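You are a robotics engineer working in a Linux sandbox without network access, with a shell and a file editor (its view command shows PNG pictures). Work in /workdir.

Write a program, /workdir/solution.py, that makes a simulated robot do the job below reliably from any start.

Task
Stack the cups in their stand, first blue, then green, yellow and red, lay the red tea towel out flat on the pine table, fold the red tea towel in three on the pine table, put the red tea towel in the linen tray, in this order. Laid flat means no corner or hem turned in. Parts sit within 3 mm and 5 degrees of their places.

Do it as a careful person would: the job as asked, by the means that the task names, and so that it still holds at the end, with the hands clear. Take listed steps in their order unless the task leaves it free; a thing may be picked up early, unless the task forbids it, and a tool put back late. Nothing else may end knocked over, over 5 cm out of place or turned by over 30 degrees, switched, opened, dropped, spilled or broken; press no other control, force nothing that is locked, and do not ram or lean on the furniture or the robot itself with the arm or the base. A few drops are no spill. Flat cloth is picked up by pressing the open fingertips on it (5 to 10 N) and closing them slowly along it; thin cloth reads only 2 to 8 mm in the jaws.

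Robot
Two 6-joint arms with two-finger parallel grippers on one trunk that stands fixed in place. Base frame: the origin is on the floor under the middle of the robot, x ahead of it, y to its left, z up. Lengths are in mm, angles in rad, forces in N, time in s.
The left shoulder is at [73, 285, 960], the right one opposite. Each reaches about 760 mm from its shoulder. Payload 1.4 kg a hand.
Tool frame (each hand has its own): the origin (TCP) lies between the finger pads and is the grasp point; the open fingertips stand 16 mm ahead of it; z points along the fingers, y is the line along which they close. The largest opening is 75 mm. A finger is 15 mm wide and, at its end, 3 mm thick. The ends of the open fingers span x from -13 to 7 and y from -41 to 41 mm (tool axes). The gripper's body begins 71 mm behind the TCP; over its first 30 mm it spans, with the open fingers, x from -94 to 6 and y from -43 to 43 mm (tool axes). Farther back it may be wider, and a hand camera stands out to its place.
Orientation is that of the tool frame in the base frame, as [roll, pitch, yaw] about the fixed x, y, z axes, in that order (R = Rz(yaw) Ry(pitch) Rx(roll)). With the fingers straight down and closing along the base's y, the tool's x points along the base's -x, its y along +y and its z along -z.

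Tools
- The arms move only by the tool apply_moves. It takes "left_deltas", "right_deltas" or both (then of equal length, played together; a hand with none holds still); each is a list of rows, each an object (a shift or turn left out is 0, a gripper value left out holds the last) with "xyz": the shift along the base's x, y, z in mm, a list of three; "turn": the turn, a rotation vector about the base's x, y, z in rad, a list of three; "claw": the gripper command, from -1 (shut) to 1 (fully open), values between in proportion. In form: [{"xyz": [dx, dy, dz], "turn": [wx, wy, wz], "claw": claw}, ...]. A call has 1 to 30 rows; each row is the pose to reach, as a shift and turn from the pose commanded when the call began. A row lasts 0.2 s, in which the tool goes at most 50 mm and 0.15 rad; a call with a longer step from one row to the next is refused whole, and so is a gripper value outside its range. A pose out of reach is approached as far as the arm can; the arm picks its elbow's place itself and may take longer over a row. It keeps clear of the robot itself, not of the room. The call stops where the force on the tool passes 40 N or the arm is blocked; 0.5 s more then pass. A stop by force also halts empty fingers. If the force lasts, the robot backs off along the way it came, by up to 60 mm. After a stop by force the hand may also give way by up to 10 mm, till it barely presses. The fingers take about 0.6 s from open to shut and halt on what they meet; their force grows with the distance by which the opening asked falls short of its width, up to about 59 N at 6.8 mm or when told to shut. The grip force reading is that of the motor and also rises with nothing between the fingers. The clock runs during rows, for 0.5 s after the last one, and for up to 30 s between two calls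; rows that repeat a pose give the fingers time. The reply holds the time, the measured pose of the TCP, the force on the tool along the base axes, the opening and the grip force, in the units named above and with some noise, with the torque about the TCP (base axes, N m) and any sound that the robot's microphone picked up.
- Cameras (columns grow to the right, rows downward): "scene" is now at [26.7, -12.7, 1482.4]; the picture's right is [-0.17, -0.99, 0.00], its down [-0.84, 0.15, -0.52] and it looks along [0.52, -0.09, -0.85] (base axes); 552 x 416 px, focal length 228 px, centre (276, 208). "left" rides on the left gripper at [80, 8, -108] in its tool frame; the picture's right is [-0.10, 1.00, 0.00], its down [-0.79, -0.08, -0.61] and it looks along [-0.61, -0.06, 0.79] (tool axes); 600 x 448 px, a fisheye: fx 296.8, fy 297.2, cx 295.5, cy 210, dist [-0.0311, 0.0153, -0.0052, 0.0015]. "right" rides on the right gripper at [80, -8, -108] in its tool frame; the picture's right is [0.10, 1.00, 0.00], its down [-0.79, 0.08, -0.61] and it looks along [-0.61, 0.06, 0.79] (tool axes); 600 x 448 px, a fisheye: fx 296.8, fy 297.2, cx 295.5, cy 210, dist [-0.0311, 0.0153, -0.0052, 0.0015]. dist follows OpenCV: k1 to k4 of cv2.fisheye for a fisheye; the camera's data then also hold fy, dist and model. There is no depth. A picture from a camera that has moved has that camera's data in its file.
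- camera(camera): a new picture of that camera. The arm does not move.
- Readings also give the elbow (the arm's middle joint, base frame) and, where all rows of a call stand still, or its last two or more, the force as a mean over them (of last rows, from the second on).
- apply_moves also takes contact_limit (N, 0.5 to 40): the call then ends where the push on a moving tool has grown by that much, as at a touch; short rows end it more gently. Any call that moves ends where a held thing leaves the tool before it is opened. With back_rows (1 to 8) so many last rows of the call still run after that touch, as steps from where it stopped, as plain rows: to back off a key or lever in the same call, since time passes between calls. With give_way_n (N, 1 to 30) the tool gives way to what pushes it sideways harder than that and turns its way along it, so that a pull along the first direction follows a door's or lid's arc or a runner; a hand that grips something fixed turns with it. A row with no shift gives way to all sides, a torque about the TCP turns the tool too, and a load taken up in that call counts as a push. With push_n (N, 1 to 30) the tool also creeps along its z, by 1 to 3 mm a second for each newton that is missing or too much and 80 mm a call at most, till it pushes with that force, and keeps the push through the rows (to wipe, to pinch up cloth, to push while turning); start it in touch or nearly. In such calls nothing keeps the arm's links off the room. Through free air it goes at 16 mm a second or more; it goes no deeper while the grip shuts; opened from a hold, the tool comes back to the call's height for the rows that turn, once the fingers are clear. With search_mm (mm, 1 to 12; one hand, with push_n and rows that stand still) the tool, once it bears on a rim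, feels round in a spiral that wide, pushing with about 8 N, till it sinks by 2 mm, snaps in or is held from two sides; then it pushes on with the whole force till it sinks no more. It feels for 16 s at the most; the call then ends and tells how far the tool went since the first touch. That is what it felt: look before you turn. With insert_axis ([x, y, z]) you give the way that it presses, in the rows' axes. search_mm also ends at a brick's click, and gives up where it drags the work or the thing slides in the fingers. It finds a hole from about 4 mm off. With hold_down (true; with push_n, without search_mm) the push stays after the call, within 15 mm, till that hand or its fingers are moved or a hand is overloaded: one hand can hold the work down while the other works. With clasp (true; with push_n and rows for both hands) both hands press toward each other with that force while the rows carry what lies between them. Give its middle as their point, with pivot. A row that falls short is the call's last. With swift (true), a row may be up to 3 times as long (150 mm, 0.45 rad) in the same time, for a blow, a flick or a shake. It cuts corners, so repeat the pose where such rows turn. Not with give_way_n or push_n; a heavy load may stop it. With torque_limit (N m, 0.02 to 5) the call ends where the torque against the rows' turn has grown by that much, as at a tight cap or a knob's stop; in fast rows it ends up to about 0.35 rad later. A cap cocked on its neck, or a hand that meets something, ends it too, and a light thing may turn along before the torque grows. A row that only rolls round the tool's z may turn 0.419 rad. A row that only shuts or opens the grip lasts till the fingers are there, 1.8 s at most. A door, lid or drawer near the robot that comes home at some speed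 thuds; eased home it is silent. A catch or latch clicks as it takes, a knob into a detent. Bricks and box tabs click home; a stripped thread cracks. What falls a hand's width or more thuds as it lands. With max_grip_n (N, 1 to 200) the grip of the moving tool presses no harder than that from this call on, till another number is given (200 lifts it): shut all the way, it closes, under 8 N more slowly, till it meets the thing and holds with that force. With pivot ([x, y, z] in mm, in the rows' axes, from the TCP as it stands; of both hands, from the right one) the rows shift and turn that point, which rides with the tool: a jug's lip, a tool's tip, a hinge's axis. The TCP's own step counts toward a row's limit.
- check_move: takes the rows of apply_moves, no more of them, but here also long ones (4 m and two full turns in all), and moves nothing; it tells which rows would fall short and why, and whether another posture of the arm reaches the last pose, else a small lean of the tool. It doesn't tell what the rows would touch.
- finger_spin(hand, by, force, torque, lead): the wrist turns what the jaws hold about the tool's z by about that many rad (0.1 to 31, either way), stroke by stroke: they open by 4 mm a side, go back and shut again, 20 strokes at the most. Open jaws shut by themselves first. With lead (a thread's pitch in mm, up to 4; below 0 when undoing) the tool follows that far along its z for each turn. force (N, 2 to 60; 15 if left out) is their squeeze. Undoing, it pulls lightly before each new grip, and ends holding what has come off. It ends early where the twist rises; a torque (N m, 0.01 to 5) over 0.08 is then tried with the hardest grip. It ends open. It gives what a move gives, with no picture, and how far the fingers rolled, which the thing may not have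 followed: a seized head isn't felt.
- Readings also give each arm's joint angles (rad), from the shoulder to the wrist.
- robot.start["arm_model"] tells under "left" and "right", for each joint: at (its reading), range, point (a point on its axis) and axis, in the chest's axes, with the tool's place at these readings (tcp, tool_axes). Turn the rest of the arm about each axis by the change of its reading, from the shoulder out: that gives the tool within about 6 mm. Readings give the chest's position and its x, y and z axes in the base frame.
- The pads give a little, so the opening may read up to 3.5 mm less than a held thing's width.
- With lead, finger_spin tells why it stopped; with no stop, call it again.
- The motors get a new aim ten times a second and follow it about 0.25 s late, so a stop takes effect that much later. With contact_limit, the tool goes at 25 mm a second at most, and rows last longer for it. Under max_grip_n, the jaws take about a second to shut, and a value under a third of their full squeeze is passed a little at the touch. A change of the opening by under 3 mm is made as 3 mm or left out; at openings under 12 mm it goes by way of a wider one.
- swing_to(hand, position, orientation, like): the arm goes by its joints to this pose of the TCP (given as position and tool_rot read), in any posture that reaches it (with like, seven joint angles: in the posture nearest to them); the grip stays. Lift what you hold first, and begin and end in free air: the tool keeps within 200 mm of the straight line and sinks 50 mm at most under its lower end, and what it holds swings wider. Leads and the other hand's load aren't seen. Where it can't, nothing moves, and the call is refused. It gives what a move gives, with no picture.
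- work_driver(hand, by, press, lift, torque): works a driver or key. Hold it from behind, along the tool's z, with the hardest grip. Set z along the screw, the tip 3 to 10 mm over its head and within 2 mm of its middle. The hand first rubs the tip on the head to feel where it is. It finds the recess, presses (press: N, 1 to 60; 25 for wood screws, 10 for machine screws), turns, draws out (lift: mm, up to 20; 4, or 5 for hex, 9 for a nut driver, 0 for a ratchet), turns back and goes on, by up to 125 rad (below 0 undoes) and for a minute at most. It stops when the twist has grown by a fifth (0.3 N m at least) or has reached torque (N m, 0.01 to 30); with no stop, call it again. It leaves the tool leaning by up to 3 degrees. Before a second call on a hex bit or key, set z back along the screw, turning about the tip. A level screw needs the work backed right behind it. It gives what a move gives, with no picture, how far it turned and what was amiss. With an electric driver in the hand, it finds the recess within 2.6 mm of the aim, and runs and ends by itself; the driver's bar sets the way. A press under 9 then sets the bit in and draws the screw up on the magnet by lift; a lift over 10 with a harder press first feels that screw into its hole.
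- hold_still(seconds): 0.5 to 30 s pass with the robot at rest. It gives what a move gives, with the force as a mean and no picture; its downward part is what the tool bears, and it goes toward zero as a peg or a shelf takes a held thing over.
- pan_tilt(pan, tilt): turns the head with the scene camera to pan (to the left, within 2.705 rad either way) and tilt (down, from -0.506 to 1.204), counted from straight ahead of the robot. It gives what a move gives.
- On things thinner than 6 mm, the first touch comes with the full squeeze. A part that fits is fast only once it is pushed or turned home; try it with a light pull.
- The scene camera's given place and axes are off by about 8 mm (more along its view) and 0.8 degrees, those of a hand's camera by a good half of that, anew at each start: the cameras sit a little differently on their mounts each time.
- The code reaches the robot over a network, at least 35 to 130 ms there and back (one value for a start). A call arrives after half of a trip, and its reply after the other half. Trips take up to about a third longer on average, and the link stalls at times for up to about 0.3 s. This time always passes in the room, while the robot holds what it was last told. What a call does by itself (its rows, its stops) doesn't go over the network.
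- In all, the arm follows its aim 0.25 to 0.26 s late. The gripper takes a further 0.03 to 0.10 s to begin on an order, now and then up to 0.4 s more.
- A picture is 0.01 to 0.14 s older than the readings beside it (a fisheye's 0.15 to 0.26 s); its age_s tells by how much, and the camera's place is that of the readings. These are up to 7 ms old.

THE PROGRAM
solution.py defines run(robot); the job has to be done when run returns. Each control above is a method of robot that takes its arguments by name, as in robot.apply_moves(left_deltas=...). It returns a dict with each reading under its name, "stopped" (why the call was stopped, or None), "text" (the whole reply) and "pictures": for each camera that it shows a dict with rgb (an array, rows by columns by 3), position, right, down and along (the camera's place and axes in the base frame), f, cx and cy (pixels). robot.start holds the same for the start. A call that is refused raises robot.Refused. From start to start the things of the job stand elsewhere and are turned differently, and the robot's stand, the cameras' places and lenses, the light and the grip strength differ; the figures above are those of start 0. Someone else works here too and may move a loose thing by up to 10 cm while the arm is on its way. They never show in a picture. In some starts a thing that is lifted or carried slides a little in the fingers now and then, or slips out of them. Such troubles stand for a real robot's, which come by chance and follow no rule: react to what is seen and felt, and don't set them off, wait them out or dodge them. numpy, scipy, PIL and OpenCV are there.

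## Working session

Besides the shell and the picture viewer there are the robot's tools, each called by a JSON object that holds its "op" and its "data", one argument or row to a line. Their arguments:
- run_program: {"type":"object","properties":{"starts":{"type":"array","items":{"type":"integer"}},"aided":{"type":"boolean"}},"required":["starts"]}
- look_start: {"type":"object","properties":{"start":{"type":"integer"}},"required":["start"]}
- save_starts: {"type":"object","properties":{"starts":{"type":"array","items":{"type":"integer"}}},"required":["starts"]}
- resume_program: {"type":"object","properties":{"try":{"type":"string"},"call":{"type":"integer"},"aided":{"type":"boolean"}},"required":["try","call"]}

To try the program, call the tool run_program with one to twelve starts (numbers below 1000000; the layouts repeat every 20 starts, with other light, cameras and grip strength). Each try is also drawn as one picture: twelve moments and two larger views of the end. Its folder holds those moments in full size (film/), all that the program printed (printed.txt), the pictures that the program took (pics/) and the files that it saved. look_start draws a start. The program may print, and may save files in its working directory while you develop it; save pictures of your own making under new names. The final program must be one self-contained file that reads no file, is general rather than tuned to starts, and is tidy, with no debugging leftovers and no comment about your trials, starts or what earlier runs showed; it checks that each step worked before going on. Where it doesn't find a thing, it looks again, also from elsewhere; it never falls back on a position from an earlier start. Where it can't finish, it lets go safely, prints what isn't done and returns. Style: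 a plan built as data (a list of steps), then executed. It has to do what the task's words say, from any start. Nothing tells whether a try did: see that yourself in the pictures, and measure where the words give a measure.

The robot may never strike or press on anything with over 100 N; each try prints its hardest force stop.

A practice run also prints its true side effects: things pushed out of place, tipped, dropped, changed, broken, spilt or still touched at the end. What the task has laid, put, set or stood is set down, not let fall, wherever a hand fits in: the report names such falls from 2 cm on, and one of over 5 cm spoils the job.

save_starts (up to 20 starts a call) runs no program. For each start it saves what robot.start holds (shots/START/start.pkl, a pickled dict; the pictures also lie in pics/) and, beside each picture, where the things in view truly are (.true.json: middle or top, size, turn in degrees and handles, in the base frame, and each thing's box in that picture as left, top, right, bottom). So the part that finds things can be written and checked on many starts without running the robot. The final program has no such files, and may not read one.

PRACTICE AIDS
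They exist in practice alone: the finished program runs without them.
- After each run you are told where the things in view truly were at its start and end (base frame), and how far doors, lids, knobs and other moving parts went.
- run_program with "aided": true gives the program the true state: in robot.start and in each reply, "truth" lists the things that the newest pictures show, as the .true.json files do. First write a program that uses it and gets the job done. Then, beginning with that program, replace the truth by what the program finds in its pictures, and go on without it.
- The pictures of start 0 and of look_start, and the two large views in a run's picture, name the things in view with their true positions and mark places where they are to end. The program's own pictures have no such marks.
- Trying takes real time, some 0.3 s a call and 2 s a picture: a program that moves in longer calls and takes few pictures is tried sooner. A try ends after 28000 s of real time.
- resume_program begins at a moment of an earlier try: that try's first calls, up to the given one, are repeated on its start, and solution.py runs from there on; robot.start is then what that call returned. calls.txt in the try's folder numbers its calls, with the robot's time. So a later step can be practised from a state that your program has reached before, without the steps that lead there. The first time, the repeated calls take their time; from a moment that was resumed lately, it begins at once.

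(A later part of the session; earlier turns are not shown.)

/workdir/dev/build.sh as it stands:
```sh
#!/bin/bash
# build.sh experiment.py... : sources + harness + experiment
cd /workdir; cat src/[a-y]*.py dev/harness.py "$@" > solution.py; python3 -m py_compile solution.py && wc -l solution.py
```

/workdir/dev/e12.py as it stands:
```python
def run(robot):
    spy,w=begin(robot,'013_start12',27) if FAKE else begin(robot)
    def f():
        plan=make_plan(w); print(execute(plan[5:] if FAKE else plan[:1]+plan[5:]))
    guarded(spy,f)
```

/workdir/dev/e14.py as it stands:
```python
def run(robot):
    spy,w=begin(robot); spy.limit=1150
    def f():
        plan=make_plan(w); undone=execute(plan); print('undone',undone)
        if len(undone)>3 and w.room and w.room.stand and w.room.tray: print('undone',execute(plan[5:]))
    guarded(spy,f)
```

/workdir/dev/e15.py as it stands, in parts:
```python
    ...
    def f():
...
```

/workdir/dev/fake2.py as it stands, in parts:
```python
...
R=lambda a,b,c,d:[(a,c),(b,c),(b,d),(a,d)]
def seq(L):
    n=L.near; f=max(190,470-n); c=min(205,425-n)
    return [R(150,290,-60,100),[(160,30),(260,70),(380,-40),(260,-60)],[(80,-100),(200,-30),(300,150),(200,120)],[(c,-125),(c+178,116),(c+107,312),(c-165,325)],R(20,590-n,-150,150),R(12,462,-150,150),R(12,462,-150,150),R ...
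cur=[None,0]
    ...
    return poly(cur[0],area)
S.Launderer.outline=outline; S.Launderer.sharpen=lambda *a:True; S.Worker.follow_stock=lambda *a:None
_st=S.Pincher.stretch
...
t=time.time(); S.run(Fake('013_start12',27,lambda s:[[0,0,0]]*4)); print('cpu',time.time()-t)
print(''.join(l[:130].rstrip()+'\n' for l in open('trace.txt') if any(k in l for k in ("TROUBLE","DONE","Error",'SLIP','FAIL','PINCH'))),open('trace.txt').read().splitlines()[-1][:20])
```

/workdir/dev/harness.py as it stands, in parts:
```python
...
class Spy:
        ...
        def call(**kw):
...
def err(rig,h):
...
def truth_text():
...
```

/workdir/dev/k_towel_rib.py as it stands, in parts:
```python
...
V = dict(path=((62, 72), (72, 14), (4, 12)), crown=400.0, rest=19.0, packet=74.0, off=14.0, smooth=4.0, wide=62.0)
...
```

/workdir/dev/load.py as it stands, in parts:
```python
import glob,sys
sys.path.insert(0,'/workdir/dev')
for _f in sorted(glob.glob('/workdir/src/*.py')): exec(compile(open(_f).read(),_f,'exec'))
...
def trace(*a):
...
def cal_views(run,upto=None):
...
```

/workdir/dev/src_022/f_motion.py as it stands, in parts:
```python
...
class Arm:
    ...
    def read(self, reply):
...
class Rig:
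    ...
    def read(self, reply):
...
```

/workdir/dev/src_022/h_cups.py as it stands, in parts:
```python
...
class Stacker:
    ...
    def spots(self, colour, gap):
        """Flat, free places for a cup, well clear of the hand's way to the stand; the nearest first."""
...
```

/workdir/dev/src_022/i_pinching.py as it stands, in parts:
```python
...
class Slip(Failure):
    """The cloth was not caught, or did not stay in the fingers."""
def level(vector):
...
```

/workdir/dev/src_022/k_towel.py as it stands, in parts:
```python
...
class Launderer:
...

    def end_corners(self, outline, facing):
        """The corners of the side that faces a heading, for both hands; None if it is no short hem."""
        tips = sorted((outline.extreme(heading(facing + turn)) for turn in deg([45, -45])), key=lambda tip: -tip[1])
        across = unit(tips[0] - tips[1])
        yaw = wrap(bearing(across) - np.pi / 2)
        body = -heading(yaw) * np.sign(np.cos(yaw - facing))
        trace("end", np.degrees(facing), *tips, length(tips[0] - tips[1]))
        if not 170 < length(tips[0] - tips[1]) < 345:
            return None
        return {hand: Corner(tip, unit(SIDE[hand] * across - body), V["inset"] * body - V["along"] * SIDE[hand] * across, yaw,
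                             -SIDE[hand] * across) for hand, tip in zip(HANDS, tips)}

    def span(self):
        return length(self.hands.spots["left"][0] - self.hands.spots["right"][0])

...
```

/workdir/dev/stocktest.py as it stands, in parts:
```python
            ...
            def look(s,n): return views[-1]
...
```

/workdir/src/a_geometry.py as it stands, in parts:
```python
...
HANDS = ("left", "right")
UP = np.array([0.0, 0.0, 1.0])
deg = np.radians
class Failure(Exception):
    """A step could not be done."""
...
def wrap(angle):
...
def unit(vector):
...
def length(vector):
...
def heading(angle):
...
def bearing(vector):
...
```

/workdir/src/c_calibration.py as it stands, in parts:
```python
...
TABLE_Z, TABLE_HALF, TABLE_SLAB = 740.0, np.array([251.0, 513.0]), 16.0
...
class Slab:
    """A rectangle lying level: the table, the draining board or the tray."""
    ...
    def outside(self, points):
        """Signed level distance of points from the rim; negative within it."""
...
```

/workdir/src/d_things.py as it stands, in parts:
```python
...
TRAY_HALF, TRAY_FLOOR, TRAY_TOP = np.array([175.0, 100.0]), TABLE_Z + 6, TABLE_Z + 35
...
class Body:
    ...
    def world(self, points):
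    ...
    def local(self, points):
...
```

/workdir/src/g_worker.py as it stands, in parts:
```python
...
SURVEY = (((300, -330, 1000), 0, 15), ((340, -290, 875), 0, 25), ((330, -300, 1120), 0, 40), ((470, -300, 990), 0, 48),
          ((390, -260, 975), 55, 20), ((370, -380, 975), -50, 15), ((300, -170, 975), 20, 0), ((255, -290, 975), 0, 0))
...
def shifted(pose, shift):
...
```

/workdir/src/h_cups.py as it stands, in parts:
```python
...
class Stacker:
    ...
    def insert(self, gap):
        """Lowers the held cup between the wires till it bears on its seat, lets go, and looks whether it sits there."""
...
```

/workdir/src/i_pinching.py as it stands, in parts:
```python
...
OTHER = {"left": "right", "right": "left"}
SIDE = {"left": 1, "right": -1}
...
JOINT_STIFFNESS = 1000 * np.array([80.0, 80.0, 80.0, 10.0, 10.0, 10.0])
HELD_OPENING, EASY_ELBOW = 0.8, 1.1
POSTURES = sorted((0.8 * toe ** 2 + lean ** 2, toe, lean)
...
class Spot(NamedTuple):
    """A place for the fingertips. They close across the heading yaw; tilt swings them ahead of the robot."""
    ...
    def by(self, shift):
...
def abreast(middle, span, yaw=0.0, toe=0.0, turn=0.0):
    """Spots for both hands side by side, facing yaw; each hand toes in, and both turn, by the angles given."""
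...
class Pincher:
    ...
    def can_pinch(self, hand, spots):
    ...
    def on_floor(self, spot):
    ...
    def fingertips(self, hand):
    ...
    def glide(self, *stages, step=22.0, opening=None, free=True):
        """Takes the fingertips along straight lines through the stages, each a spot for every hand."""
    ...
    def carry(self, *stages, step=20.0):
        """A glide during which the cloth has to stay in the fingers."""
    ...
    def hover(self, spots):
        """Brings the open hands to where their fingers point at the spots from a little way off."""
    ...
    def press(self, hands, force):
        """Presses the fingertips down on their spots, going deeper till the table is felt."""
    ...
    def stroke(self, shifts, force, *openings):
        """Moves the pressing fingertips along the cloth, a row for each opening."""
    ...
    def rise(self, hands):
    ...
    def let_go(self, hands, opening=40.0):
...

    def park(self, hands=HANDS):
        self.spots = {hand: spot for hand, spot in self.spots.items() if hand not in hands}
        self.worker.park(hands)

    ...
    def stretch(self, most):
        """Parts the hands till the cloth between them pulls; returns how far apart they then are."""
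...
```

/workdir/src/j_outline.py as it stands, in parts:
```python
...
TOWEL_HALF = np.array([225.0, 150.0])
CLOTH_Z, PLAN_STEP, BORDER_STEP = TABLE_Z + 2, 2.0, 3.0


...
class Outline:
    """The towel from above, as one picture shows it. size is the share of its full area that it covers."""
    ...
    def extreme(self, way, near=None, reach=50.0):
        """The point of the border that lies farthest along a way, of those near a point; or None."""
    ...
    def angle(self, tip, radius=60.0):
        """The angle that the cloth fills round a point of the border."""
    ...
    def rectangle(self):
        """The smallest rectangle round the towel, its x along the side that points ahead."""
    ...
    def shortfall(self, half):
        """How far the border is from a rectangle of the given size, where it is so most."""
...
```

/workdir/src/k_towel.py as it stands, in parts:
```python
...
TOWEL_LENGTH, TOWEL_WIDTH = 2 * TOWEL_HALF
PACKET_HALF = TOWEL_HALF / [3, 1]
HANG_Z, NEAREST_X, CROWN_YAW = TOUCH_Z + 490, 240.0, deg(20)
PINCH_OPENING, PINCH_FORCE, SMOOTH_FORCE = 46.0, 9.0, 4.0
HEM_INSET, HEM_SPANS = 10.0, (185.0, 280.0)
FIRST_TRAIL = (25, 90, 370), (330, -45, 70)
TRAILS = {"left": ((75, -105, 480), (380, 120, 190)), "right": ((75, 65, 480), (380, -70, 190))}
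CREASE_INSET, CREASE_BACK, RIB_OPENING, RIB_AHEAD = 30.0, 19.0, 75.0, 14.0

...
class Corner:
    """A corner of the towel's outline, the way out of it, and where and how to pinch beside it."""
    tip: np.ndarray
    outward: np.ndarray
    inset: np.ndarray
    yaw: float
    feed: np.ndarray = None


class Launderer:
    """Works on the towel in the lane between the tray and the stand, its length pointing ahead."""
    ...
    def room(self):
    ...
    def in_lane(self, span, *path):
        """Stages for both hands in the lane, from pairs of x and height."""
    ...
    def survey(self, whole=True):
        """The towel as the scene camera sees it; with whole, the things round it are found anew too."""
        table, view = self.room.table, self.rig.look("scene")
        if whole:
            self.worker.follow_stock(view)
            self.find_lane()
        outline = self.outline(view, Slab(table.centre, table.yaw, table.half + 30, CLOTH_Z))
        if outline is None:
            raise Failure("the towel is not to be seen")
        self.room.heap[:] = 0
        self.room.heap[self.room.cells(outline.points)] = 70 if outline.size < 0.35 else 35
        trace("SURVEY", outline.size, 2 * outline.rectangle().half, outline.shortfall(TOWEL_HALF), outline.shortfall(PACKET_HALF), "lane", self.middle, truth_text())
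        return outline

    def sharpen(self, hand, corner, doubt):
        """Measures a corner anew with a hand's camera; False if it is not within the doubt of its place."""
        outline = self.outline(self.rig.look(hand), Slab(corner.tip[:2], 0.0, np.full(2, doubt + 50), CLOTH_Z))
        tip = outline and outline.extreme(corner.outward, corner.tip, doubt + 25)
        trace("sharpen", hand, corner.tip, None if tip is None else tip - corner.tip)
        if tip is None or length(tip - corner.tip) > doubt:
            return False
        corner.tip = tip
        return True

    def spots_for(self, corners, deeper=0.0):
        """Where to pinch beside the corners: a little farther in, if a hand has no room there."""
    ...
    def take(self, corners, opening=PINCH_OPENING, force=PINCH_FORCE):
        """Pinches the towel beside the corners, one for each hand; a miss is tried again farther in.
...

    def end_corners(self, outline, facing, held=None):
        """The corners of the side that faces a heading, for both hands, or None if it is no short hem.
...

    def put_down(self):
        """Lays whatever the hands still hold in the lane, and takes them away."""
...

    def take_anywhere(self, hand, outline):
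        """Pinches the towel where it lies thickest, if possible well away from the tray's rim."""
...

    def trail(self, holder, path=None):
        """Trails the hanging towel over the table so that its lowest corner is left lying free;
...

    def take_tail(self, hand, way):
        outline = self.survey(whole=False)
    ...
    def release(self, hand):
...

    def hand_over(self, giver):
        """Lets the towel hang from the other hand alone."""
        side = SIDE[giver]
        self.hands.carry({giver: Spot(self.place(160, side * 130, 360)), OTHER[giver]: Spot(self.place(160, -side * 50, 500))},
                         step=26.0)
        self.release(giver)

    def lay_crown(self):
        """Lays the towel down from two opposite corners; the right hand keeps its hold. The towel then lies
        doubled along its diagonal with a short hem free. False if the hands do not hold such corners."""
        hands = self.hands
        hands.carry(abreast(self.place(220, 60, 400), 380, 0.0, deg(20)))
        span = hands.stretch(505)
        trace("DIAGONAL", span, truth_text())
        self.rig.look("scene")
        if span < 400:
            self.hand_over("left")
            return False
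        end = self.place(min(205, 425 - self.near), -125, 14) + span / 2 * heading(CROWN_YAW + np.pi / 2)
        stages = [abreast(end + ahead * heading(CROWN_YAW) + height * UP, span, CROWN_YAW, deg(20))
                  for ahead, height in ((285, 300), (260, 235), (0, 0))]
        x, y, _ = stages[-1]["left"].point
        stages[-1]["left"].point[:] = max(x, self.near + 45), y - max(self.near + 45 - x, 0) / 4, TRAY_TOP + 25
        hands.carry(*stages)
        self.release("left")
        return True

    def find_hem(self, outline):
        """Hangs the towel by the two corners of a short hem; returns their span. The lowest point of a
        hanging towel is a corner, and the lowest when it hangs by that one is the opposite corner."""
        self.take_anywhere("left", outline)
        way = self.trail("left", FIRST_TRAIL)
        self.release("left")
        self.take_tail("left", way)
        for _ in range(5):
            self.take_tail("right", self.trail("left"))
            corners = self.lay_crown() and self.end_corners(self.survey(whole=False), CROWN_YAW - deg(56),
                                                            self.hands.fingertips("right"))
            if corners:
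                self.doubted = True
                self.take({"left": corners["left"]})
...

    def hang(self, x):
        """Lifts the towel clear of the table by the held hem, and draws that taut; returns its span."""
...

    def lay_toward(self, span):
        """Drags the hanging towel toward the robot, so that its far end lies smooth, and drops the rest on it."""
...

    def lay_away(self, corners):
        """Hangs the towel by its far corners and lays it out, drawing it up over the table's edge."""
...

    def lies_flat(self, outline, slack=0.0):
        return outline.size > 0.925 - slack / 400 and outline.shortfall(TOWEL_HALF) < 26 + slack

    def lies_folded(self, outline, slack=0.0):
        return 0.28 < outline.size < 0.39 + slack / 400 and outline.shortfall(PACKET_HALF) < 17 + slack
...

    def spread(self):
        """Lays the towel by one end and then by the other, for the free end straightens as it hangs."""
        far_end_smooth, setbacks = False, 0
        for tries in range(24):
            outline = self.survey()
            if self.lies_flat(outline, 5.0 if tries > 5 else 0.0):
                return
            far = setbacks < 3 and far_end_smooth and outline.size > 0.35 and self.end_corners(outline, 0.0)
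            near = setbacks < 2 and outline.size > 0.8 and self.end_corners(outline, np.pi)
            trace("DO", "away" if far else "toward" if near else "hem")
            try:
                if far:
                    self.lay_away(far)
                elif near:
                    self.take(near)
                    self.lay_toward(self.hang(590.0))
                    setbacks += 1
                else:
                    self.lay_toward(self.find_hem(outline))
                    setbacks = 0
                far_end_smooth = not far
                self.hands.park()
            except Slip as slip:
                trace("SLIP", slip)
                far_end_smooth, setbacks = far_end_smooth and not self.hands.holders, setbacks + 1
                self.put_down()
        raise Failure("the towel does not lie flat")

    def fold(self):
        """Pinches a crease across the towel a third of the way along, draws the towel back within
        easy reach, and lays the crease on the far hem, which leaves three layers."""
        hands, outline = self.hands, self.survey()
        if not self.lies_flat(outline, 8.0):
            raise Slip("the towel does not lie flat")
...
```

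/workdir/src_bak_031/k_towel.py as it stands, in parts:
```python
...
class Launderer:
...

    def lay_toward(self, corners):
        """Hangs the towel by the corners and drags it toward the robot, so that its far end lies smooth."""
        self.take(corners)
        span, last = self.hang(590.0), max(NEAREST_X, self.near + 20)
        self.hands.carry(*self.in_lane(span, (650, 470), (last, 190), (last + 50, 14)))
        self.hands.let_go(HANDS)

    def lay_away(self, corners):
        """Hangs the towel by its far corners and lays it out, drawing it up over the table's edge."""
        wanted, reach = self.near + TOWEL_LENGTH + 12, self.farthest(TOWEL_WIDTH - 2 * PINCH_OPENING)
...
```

```bash
cd /workdir; cat dev/edit.py; cat > /tmp/ed1.py <<'EOF'
import sys; sys.path.insert(0,'/workdir/dev')
import re
p='/workdir/src/k_towel.py'; s=open(p).read()
def sub(a,b):
    global s
    assert s.count(a)==1,(s.count(a),a)
    s=s.replace(a,b)
def between(a,b,new):
    global s
    i=s.index(a); j=s.index(b,i); s=s[:i]+new+s[j:]
between('HEM_INSET, HEM_SPANS','CREASE_INSET,','''HEM_INSET, HEM_LENGTHS, LEAST_DIAGONAL = 10.0, (222.0, 315.0), 400.0
FLAW, MENDS, MOST_TRIES = 9.0, 4, 60
''')
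between('    def end_corners(','    def put_down(','''    def end_corners(self, outline, facing):
        """The corners of the side that faces a heading, for both hands; None if it is no short hem."""
        one = outline.extreme(heading(facing - deg(45)))
        tips = sorted((one, outline.extreme(heading(facing + deg(45)), one, TOWEL_WIDTH + 40)), key=lambda tip: -tip[1])
        across = unit(tips[0] - tips[1])
        yaw = wrap(bearing(across) - np.pi / 2)
        body = -heading(yaw) * np.sign(np.cos(yaw - facing))
        trace("end", np.degrees(facing), *tips, length(tips[0] - tips[1]), np.degrees([outline.angle(tip) for tip in tips]))
        if not HEM_LENGTHS[0] < length(tips[0] - tips[1]) < HEM_LENGTHS[1] or max(map(outline.angle, tips)) > deg(140):
            return None
        return {hand: Corner(tip, unit(SIDE[hand] * across - body), HEM_INSET * body - 24 * SIDE[hand] * across, yaw,
                             -SIDE[hand] * across) for hand, tip in zip(HANDS, tips)}

''')
between('    def trail(','    def take_tail(','''    def trail(self, holder, hang=480, last=190):
        """Trails the hanging towel over the table so that its lowest corner is left lying free;
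        returns the way in which that tail points."""
        side = SIDE[holder]
        start, end = self.place(75, -20 - side * 85, hang), self.place(380, 25 + side * 95, last)
        self.hands.carry({holder: Spot(self.place(170, 0, hang + 40))}, {holder: Spot(start + 30 * UP)}, step=26.0)
        self.hands.carry({holder: Spot(start)}, {holder: Spot(end)})
        return unit(level(start - end))

''')
between('    def hand_over(','    def hang(','''    def hand_over(self, giver):
        """Lets the towel hang from the other hand alone."""
        side = SIDE[giver]
        self.hands.carry({giver: Spot(self.place(160, side * 140, 350)), OTHER[giver]: Spot(self.place(160, -side * 50, 500))})
        self.release(giver)

    def take_corner(self, outline):
        """Gets a corner into the right hand, for the lowest point of a hanging towel is one."""
        self.take_anywhere("left", outline)
        way = self.trail("left", 370, 70)
        self.release("left")
        try:
            self.take_tail("right", way)
        except Slip:
            self.put_down()
            self.take_tail("left", way)
            self.take_tail("right", self.trail("left"))
            self.hand_over("left")

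    def take_diagonal(self):
        """Gets the corner opposite to the right hand's into the other hand; returns their span."""
        for holder in ("right", "left", "right"):
            self.take_tail(OTHER[holder], self.trail(holder))
            self.hands.carry(abreast(self.place(220, 60, 400), 380, 0.0, deg(20)))
            span = self.hands.stretch(505)
            trace("DIAGONAL", span, truth_text())
            self.rig.look("scene")
            if span > LEAST_DIAGONAL:
                return span
            self.hand_over(holder)
            self.hands.shake()
        raise Slip("no two opposite corners were found")

    def lay_crown(self, outline):
        """Lays the towel down from two opposite corners. It then lies doubled along its diagonal,
        as a rule with a short hem free on the right."""
        self.take_corner(outline)
        span = self.take_diagonal()
        end = self.place(min(205, 425 - self.near), -125, 14) + span / 2 * heading(CROWN_YAW + np.pi / 2)
        stages = [abreast(end + ahead * heading(CROWN_YAW) + height * UP, span, CROWN_YAW, deg(20))
                  for ahead, height in ((285, 300), (260, 235), (0, 0))]
        x, y, _ = stages[-1]["left"].point
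        stages[-1]["left"].point[:] = max(x, self.near + 45), y - max(self.near + 45 - x, 0) / 4, TRAY_TOP + 25
        self.hands.carry(*stages)
        self.hands.let_go(HANDS)

''')
between('    def lay_toward(','    def lay_away(','''    def lay_toward(self, corners):
        """Hangs the towel by the corners, drags it toward the robot, so that its far end lies smooth,
        and drops the rest on it."""
        self.take(corners)
        span, last = self.hang(590.0), max(NEAREST_X, self.near + 25)
        self.hands.carry(*self.in_lane(span, (650, 470), (last, 190), (last + 60, 14)))
        self.hands.let_go(HANDS)

''')
between('    def lies_flat(','    def lies_folded(','''    def mend_corner(self, towel, flaw):
        """Draws the towel in from a corner, which rolls out what is turned under there,
        and then draws that corner out to its place."""
        signs, gap = np.sign(towel.local(flaw.place)), flaw.gap + CORNER_ROUNDING
        hand, place = "left" if signs[1] > 0 else "right", towel.world(towel.half * signs)
        outward = unit(towel.world(signs) - towel.world([0, 0]))
        corner = Corner(flaw.border, outward, -18 * outward, towel.yaw)
        self.hands.hover(self.spots_for({hand: corner}))
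        self.sharpen(hand, corner, 20.0)
        trace("MEND", hand, signs, gap, np.degrees(corner.angle))
        if corner.angle > deg(112):
            self.hands.wipe(hand, Spot(place - (2 * gap + 14) * outward, towel.yaw), -(2 * gap + 6) * outward, SMOOTH_FORCE)
            corner.tip = place - 2 * gap * outward
            self.hands.hover(self.spots_for({hand: corner}))
            self.sharpen(hand, corner, 45.0)
        self.hands.wipe(hand, Spot(corner.tip + corner.inset, towel.yaw), place + 5 * outward - corner.tip, SMOOTH_FORCE)

    def lies_flat(self, outline, slack=0.0):
        return (outline.size > 0.925 - slack / 400 and outline.flaw(TOWEL_HALF).gap < FLAW + slack
                and self.room.table.outside(outline.border).max() < 6 + slack)

''')
between('    def spread(','    def fold(','''    def spread(self):
        """Lays the towel by one end and then by the other, for the free end straightens as it hangs."""
        facing, lays, mends = None, 0, 0
        for tries in range(MOST_TRIES):
            outline = self.survey()
            if self.lies_flat(outline, min(tries // 8, 4) + 2 * (mends == MENDS)):
                return
            towel, flaw = outline.fitted(TOWEL_HALF), outline.flaw(TOWEL_HALF)
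            mendable = outline.size > 0.88 and flaw.gap < 40 and length(towel.half - np.abs(towel.local(flaw.place))) < 50
            facing = np.pi if facing is None and outline.size > 0.85 else facing
            corners = facing is not None and lays < 6 and outline.size > 0.3 and self.end_corners(outline, facing)
            try:
                if mendable and mends < MENDS:
                    trace("DO", "mend")
                    mends += 1
                    self.mend_corner(towel, flaw)
                elif corners:
                    trace("DO", "away" if facing == 0 else "toward")
                    lays, mends = lays + 1, 0
                    self.lay_away(corners) if facing == 0 else self.lay_toward(corners)
                    facing = np.pi if facing == 0 else 0
                else:
                    trace("DO", "crown")
                    facing, lays = CROWN_YAW - deg(56), 0
                    self.lay_crown(outline)
                self.hands.park()
            except Slip as slip:
                trace("SLIP", slip)
                facing, lays = None if self.hands.holders else facing, lays + 1
                self.put_down()
        raise Failure("the towel does not lie flat")

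''')
sub("    feed: np.ndarray = None\n","    feed: np.ndarray = None\n    angle: float = np.pi / 2\n")
sub("        corner.tip = tip\n        return True","        corner.tip, corner.angle = tip, outline.angle(tip, 14.0)\n        return True")
sub('outline.shortfall(TOWEL_HALF), outline.shortfall(PACKET_HALF), "lane"','outline.flaw(TOWEL_HALF).gap, outline.shortfall(PACKET_HALF), "lane"')
open(p,'w').write(s)

p='/workdir/src/j_outline.py'; s=open(p).read()
sub("CLOTH_Z, PLAN_STEP, BORDER_STEP = TABLE_Z + 2, 2.0, 3.0\n",'''CLOTH_Z, PLAN_STEP, BORDER_STEP, CORNER_ROUNDING = TABLE_Z + 2, 2.0, 3.0, 5.0


class Flaw(NamedTuple):
    """A place on a rectangle's rim, the nearest point of the towel's border, and the gap between them."""
    place: np.ndarray
    border: np.ndarray
    gap: float
''')
s+='''
    def fitted(self, half):
        """The rectangle of about the given size that most of the border follows."""
        def slab(x):
            return Slab(x[:2], x[2] / 200, half - x[3], CLOTH_Z)

        rough = self.rectangle()
        return slab(least_squares(lambda x: np.r_[slab(x).outside(self.border), 3 * (x[3] - 3)],
                                  np.r_[rough.centre, 200 * rough.yaw, 3.0], loss="cauchy", f_scale=2.0, max_nfev=25).x)

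    def flaw(self, half):
        """Where the border stays farthest from that rectangle, whose corners a picture shows rounded."""
        fitted = self.fitted(half)
        rim = fitted.rim(4.0, 0.0)[0]
        gaps = cdist(fitted.world(rim), self.border)
        excess = gaps.min(1) - np.maximum(CORNER_ROUNDING - length(fitted.half - np.abs(rim)) / 2, 0)
        worst = excess.argmax()
        return Flaw(fitted.world(rim[worst]), self.border[gaps[worst].argmin()], float(max(excess[worst], gaps.min(0).max())))
'''
open(p,'w').write(s)

p='/workdir/src/i_pinching.py'; s=open(p).read()
sub('''    def park(self, hands=HANDS):''','''    def wipe(self, hand, spot, shift, force):
        """Draws the cloth over the table with the shut fingertips."""
        spot = self.on_floor(spot)
        if not (self.can_pinch(hand, {hand: spot}) and self.can_pinch(hand, {hand: spot.by(shift)})):
            raise Slip("the %s hand has no room to wipe" % hand)
        self.glide({hand: spot.by(45 * UP)}, opening=WIPE_OPENING)
        self.glide({hand: spot.by(8 * UP)}, step=13.0, free=False)
        self.spots[hand] = spot
        if self.press([hand], force):
            trace("wipe", err(self.rig, hand))
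            self.stroke({hand: shift}, force, *[WIPE_OPENING] * int(length(shift) / 8 + 2))
        trace("wiped", shift, err(self.rig, hand))
        self.rise([hand])

    def shake(self):
        """Shakes the hanging cloth out."""
        self.rig.call([{hand: (shifted(self.arms[hand].aim, -drop * UP), None) for hand in self.holders}
                       for drop in (120, 120, 0, 0) * 4], {"swift": True})

    def park(self, hands=HANDS):''')
sub("HELD_OPENING, EASY_ELBOW = 0.8, 1.1","HELD_OPENING, WIPE_OPENING, EASY_ELBOW = 0.8, 14.0, 1.1")
open(p,'w').write(s)
EOF
python3 /tmp/ed1.py && cat dev/load.py | head -40
```

```text
def sub(path, old, new):
    path='/workdir/'+path; s=open(path).read(); assert s.count(old)==1, (path, s.count(old), old[:70]); open(path,'w').write(s.replace(old,new))
def between(path, start, end, new):
    path='/workdir/'+path; s=open(path).read(); assert s.count(start)==1,(path,start,s.count(start)); a=s.index(start); b=s.index(end,a+1) if end else len(s); open(path,'w').write(s[:a]+new+s[b:])
import glob,sys
sys.path.insert(0,'/workdir/dev')
for _f in sorted(glob.glob('/workdir/src/*.py')): exec(compile(open(_f).read(),_f,'exec'))
import pickle,json,time
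from mont import mont
np.set_printoptions(precision=2,suppress=True,linewidth=200)
def read_pose(r,h): return np.array(r[h+'_position'],float),Rotation.from_euler('xyz',r[h+'_tool_rot']).as_matrix()
def dots(im,px,col=(255,255,0),s=1,o=(0,0),r=1):
    for u in (np.asarray(px).reshape(-1,2)-o+.5)*s-.5:
        if np.all(np.abs(u)<5000): cv2.circle(im,tuple(np.round(u*8).astype(int)),int(r*8),col,-1,cv2.LINE_AA,3)
def crop(v,c,w,s):
    x,y=np.clip(np.round(c),0,[599,447]).astype(int); im=cv2.copyMakeBorder(v.rgb[...,::-1],w,w+60,w,w+60,0)[y:y+2*w,x:x+2*w]
    return cv2.resize(im,None,fx=s,fy=s,interpolation=cv2.INTER_CUBIC),(x-w,y-w)
TR=[]; LOUD=[False]
def trace(*a):
    TR.append(a)
    if LOUD[0]: print(*[('%s y%.0f t%.1f m%.2f'%(x.position.round(1),np.degrees(x.yaw),np.degrees(x.tilt),x.match) if isinstance(x,Body) else x) for x in a if not isinstance(x,View)])
def read_log(run):
    import os
    if os.path.exists('/workdir/runs/%s/log.pkl'%run): return pickle.load(open('/workdir/runs/%s/log.pkl'%run,'rb'))
    f=open('/workdir/runs/%s/log.pk2'%run,'rb'); log=[]
    while True:
        try: e=pickle.load(f)
        except Exception: return log
        if e[0]>len(log): log=log+[None]*(e[0]-len(log))
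        log.append(e[1:])
def load_views(run,upto=None):
    """all pictures of a logged run as uncalibrated Views (with .truth, .idx)"""
    log=read_log(run); V=[]; arms=None
    for i,e in enumerate(log):
        if e is None: continue
        n,kw,r=e
        if arms is None: cal=Calibration(); arms={h:Arm(h,r,cal) for h in HANDS}
        if 'left_position' in r:
            for h in HANDS:
                a=arms[h]
                for row in kw.get(h+'_deltas',[]): a.drag(inverse(h,a.aim[0]+row['xyz'],rot(row['turn'])@a.aim[1])[0],JOINT_FRICTION[0])
                if kw.get(h+'_deltas'): a.aim=(a.aim[0]+row['xyz'],rot(row['turn'])@a.aim[1])
                a.read(r)
                if n=='swing_to' and kw['hand']==h: a.aim=a.reading
```

```bash
cd /workdir; sed -n 40,70p dev/load.py; cat > dev/flaw.py <<'EOF'
import sys; sys.path.insert(0,'/workdir/dev')
from load import *
import glob
rows=[]
for pat in sys.argv[1:]:
  for d in sorted(glob.glob('/workdir/runs/%s*'%pat)):
    run=d.split('/')[-1]
    try: calls=[int(l.split()[0]) for l in open(d+'/trace.txt') if ' SURVEY ' in l and float(l.split()[3])>0.84]
    except Exception: continue
    if not calls: continue
    try: log,V,cal,table=cal_views(run,set(calls))
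    except Exception as e: print(run,e); continue
    for i,v in V.items():
        o=Outline(v,Slab(table.centre,table.yaw,table.half+30,CLOTH_Z)); t0=time.time(); f=o.flaw(TOWEL_HALF); s=o.fitted(TOWEL_HALF)
        t=[t for t in v.truth or [] if 'towel' in t['name']]
        if not t: continue
        t=t[0]; C=np.array(t['own_corners'],float)
        print(run,i,'%.2f sz %.3f gap %.1f at'%(t['lies_open'],o.size,f.gap),s.local(f.place).round(),'off %.0f'%table.outside(o.border).max(),length(C-np.roll(C,-1,0)).round(),'t%.2f'%(time.time()-t0),flush=True)
EOF
python3 dev/flaw.py 029 030 031 032
```

```text
                if n=='swing_to' and kw['hand']==h: a.aim=a.reading
            last=r
        for name,p in r.get('pictures',{}).items():
            if upto is not None and i not in upto: continue
            v=View(name,p,arms.get(name))
            v.truth=r.get('truth'); v.idx=i; v.last=last; V.append(v)
    return log,V
def truth_of(V,name):
    for v in V:
        t=[t for t in v.truth or [] if name in t['name']]
        if t: return t
def cal_views(run,upto=None):
    log,V=load_views(run,upto); cal=Calibration(); c,t=pickle.load(open('/workdir/runs/%s/cal2.pkl'%run,'rb')); cal.__dict__.update(c)
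    for v in V: cal.finish(v)
    return log,{v.idx:v for v in V},cal,Slab(**t)
029_start29 159 0.99 sz 0.957 gap 5.5 at [-220. -125.] off -26 [435. 288. 441. 294.] t0.01
030_start29 159 0.99 sz 0.957 gap 5.5 at [-220. -125.] off -26 [435. 288. 441. 294.] t0.01
031_start100 234 1.00 sz 0.960 gap 7.8 at [221.  46.] off -26 [444. 285. 434. 290.] t0.02
031_start100 235 1.00 sz 0.959 gap 7.5 at [221.  46.] off -26 [444. 285. 434. 290.] t0.02
031_start104 336 0.93 sz 0.908 gap 34.7 at [ 220. -145.] off -15 [373. 242. 443. 289.] t0.01
031_start104 372 0.94 sz 0.910 gap 19.3 at [-215.  132.] off -34 [433. 288. 423. 292.] t0.02
031_start104 408 0.95 sz 0.906 gap 21.8 at [-215.  128.] off -32 [434. 290. 420. 291.] t0.02
031_start105 361 1.00 sz 0.959 gap 4.7 at [220. 135.] off -26 [442. 291. 434. 279.] t0.01
031_start105 362 1.00 sz 0.959 gap 5.1 at [220. 135.] off -26 [442. 291. 434. 279.] t0.01
031_start106 312 1.00 sz 0.956 gap 7.6 at [208. 145.] off -20 [432. 277. 442. 287.] t0.01
031_start106 313 1.00 sz 0.956 gap 7.6 at [208. 145.] off -22 [432. 277. 442. 287.] t0.01
031_start113 508 0.98 sz 0.942 gap 11.5 at [ 219. -116.] off -18 [428. 287. 432. 283.] t0.02
031_start113 543 0.96 sz 0.916 gap 27.1 at [ 220. -145.] off -22 [428. 256. 423. 284.] t0.02
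031_start113 579 0.98 sz 0.939 gap 14.4 at [212. 145.] off -18 [430. 287. 429. 282.] t0.02
031_start116 254 1.00 sz 0.955 gap 6.9 at [220. -77.] off -8 [444. 293. 446. 291.] t0.01
031_start116 255 1.00 sz 0.956 gap 7.2 at [220. -77.] off -8 [444. 293. 446. 291.] t0.01
032_start129 458 0.97 sz 0.937 gap 11.2 at [ 219. -132.] off -23 [435. 281. 419. 280.] t0.02
032_start129 459 0.97 sz 0.937 gap 11.6 at [ 219. -144.] off -22 [435. 281. 419. 280.] t0.01
032_start137 444 0.97 sz 0.932 gap 23.0 at [219. 144.] off -26 [408. 264. 435. 294.] t0.02
032_start137 481 0.97 sz 0.932 gap 19.9 at [220. 143.] off -20 [404. 264. 437. 289.] t0.01
032_start137 520 0.96 sz 0.912 gap 21.9 at [207. 142.] off -26 [407. 263. 428. 289.] t0.02
```

```bash
cd /workdir; python3 - <<'EOF'
import sys; sys.path.insert(0,'/workdir/dev')
from edit import *
sub('src/k_towel.py','facing, lays = None if self.hands.holders else facing, lays + 1','facing, lays, mends = None if self.hands.holders else facing, lays + 1, MENDS')
sub('src/k_towel.py','FLAW, MENDS, MOST_TRIES = 9.0, 4, 60','FLAW, MENDS, MOST_TRIES = 9.5, 4, 60')
sub('dev/fake2.py','R(20,590-n,-150,150),R(12,462,-150,150),','R(20,590-n,-150,150),[(15,-146),(457,-146),(457,110),(420,146),(15,146)],[(15,-110),(50,-146),(457,-146),(457,146),(15,146)],R(12,462,-150,150),')
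sub('dev/fake2.py','S.Launderer.sharpen=lambda *a:True;','S.Launderer.sharpen=lambda L,h,c,d:setattr(c,"angle",2.3) or True;')
sub('dev/fake2.py',"'FAIL','PINCH'","'FAIL','PINCH','DO ','wiped'")
EOF
dev/build.sh dev/e12.py; mkdir -p /tmp/fk; cd /tmp/fk; grep -n "013_start12" /workdir/dev/fake.py; python3 /workdir/dev/fake2.py 0 0 2>&1 | tail -40
```

```text
2735 solution.py
[]
cpu 20.349416494369507
28 0s DO crown
37 14s PINCH left 50.0 3.0 False roll -12 lean 4 elbow 1.05 2.0
52 45s PINCH right 46.0 9.0 False roll 48 lean 6 elbow 1.11 2.0
64 70s PINCH left 46.0 9.0 False roll -98 lean 1 elbow 1.40 2.0
76 96s DO toward
85 109s PINCH left 46.0 9.0 True roll 7 lean 21 elbow 1.06 2.0
85 109s PINCH right 46.0 9.0 True roll 61 lean 1 elbow 1.29 2.0
94 131s DO away
103 145s PINCH left 46.0 9.0 True roll -26 lean 24 elbow 1.04 2.0
103 145s PINCH right 46.0 9.0 True roll 20 lean 28 elbow 1.06 2.0
116 173s DO mend
124 187s wiped [-39.1 -39.   -0. ] pos [558.2  72.  732. ] err [-20.2   9.  -20.7] rot [ 1.9  4.4 -0.2] F [1.3 1.  1.2] open 14.0
133 200s wiped [38.3 38.3  0. ] pos [630.3 142.9 725.3] err [-22.7   5.4 -27.5] rot [ 1.2  5.4 -0.3] F [1.3 1.  1.2] open 14.0
136 207s DO mend
144 219s wiped [39. 39. -0.] pos [310.6 -65.5 744.8] err [-2.3 -3.5 -6.7] rot [-0.9  0.4 -0. ] F [ 1.4 -1.2  1.4] open 14.0
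153 232s wiped [-38.3 -38.3   0. ] pos [ 239.6 -137.3  749.5] err [ 1.2 -0.8 -2. ] rot [-0.1 -0.6  0.2] F [ 1.4 -1.2  1.4] open 14
156 238s DONE lay the towel out flat
167 255s PINCH left 46.0 9.0 False roll -111 lean 3 elbow 2.03 2.0
167 255s PINCH right 46.0 9.0 False roll -56 lean 3 elbow 1.78 2.0
178 275s DONE fold the towel in three
188 288s PINCH left 75.0 14.0 False roll -32 lean 1 elbow 1.48 2.0
202 317s DONE put the towel in the tray
 202 317s END MB 143 
```

```bash
cd /workdir; sed -i 's/spy.limit=1150/spy.limit=1500/' dev/e14.py; dev/build.sh dev/e14.py
```

```text
2736 solution.py
```

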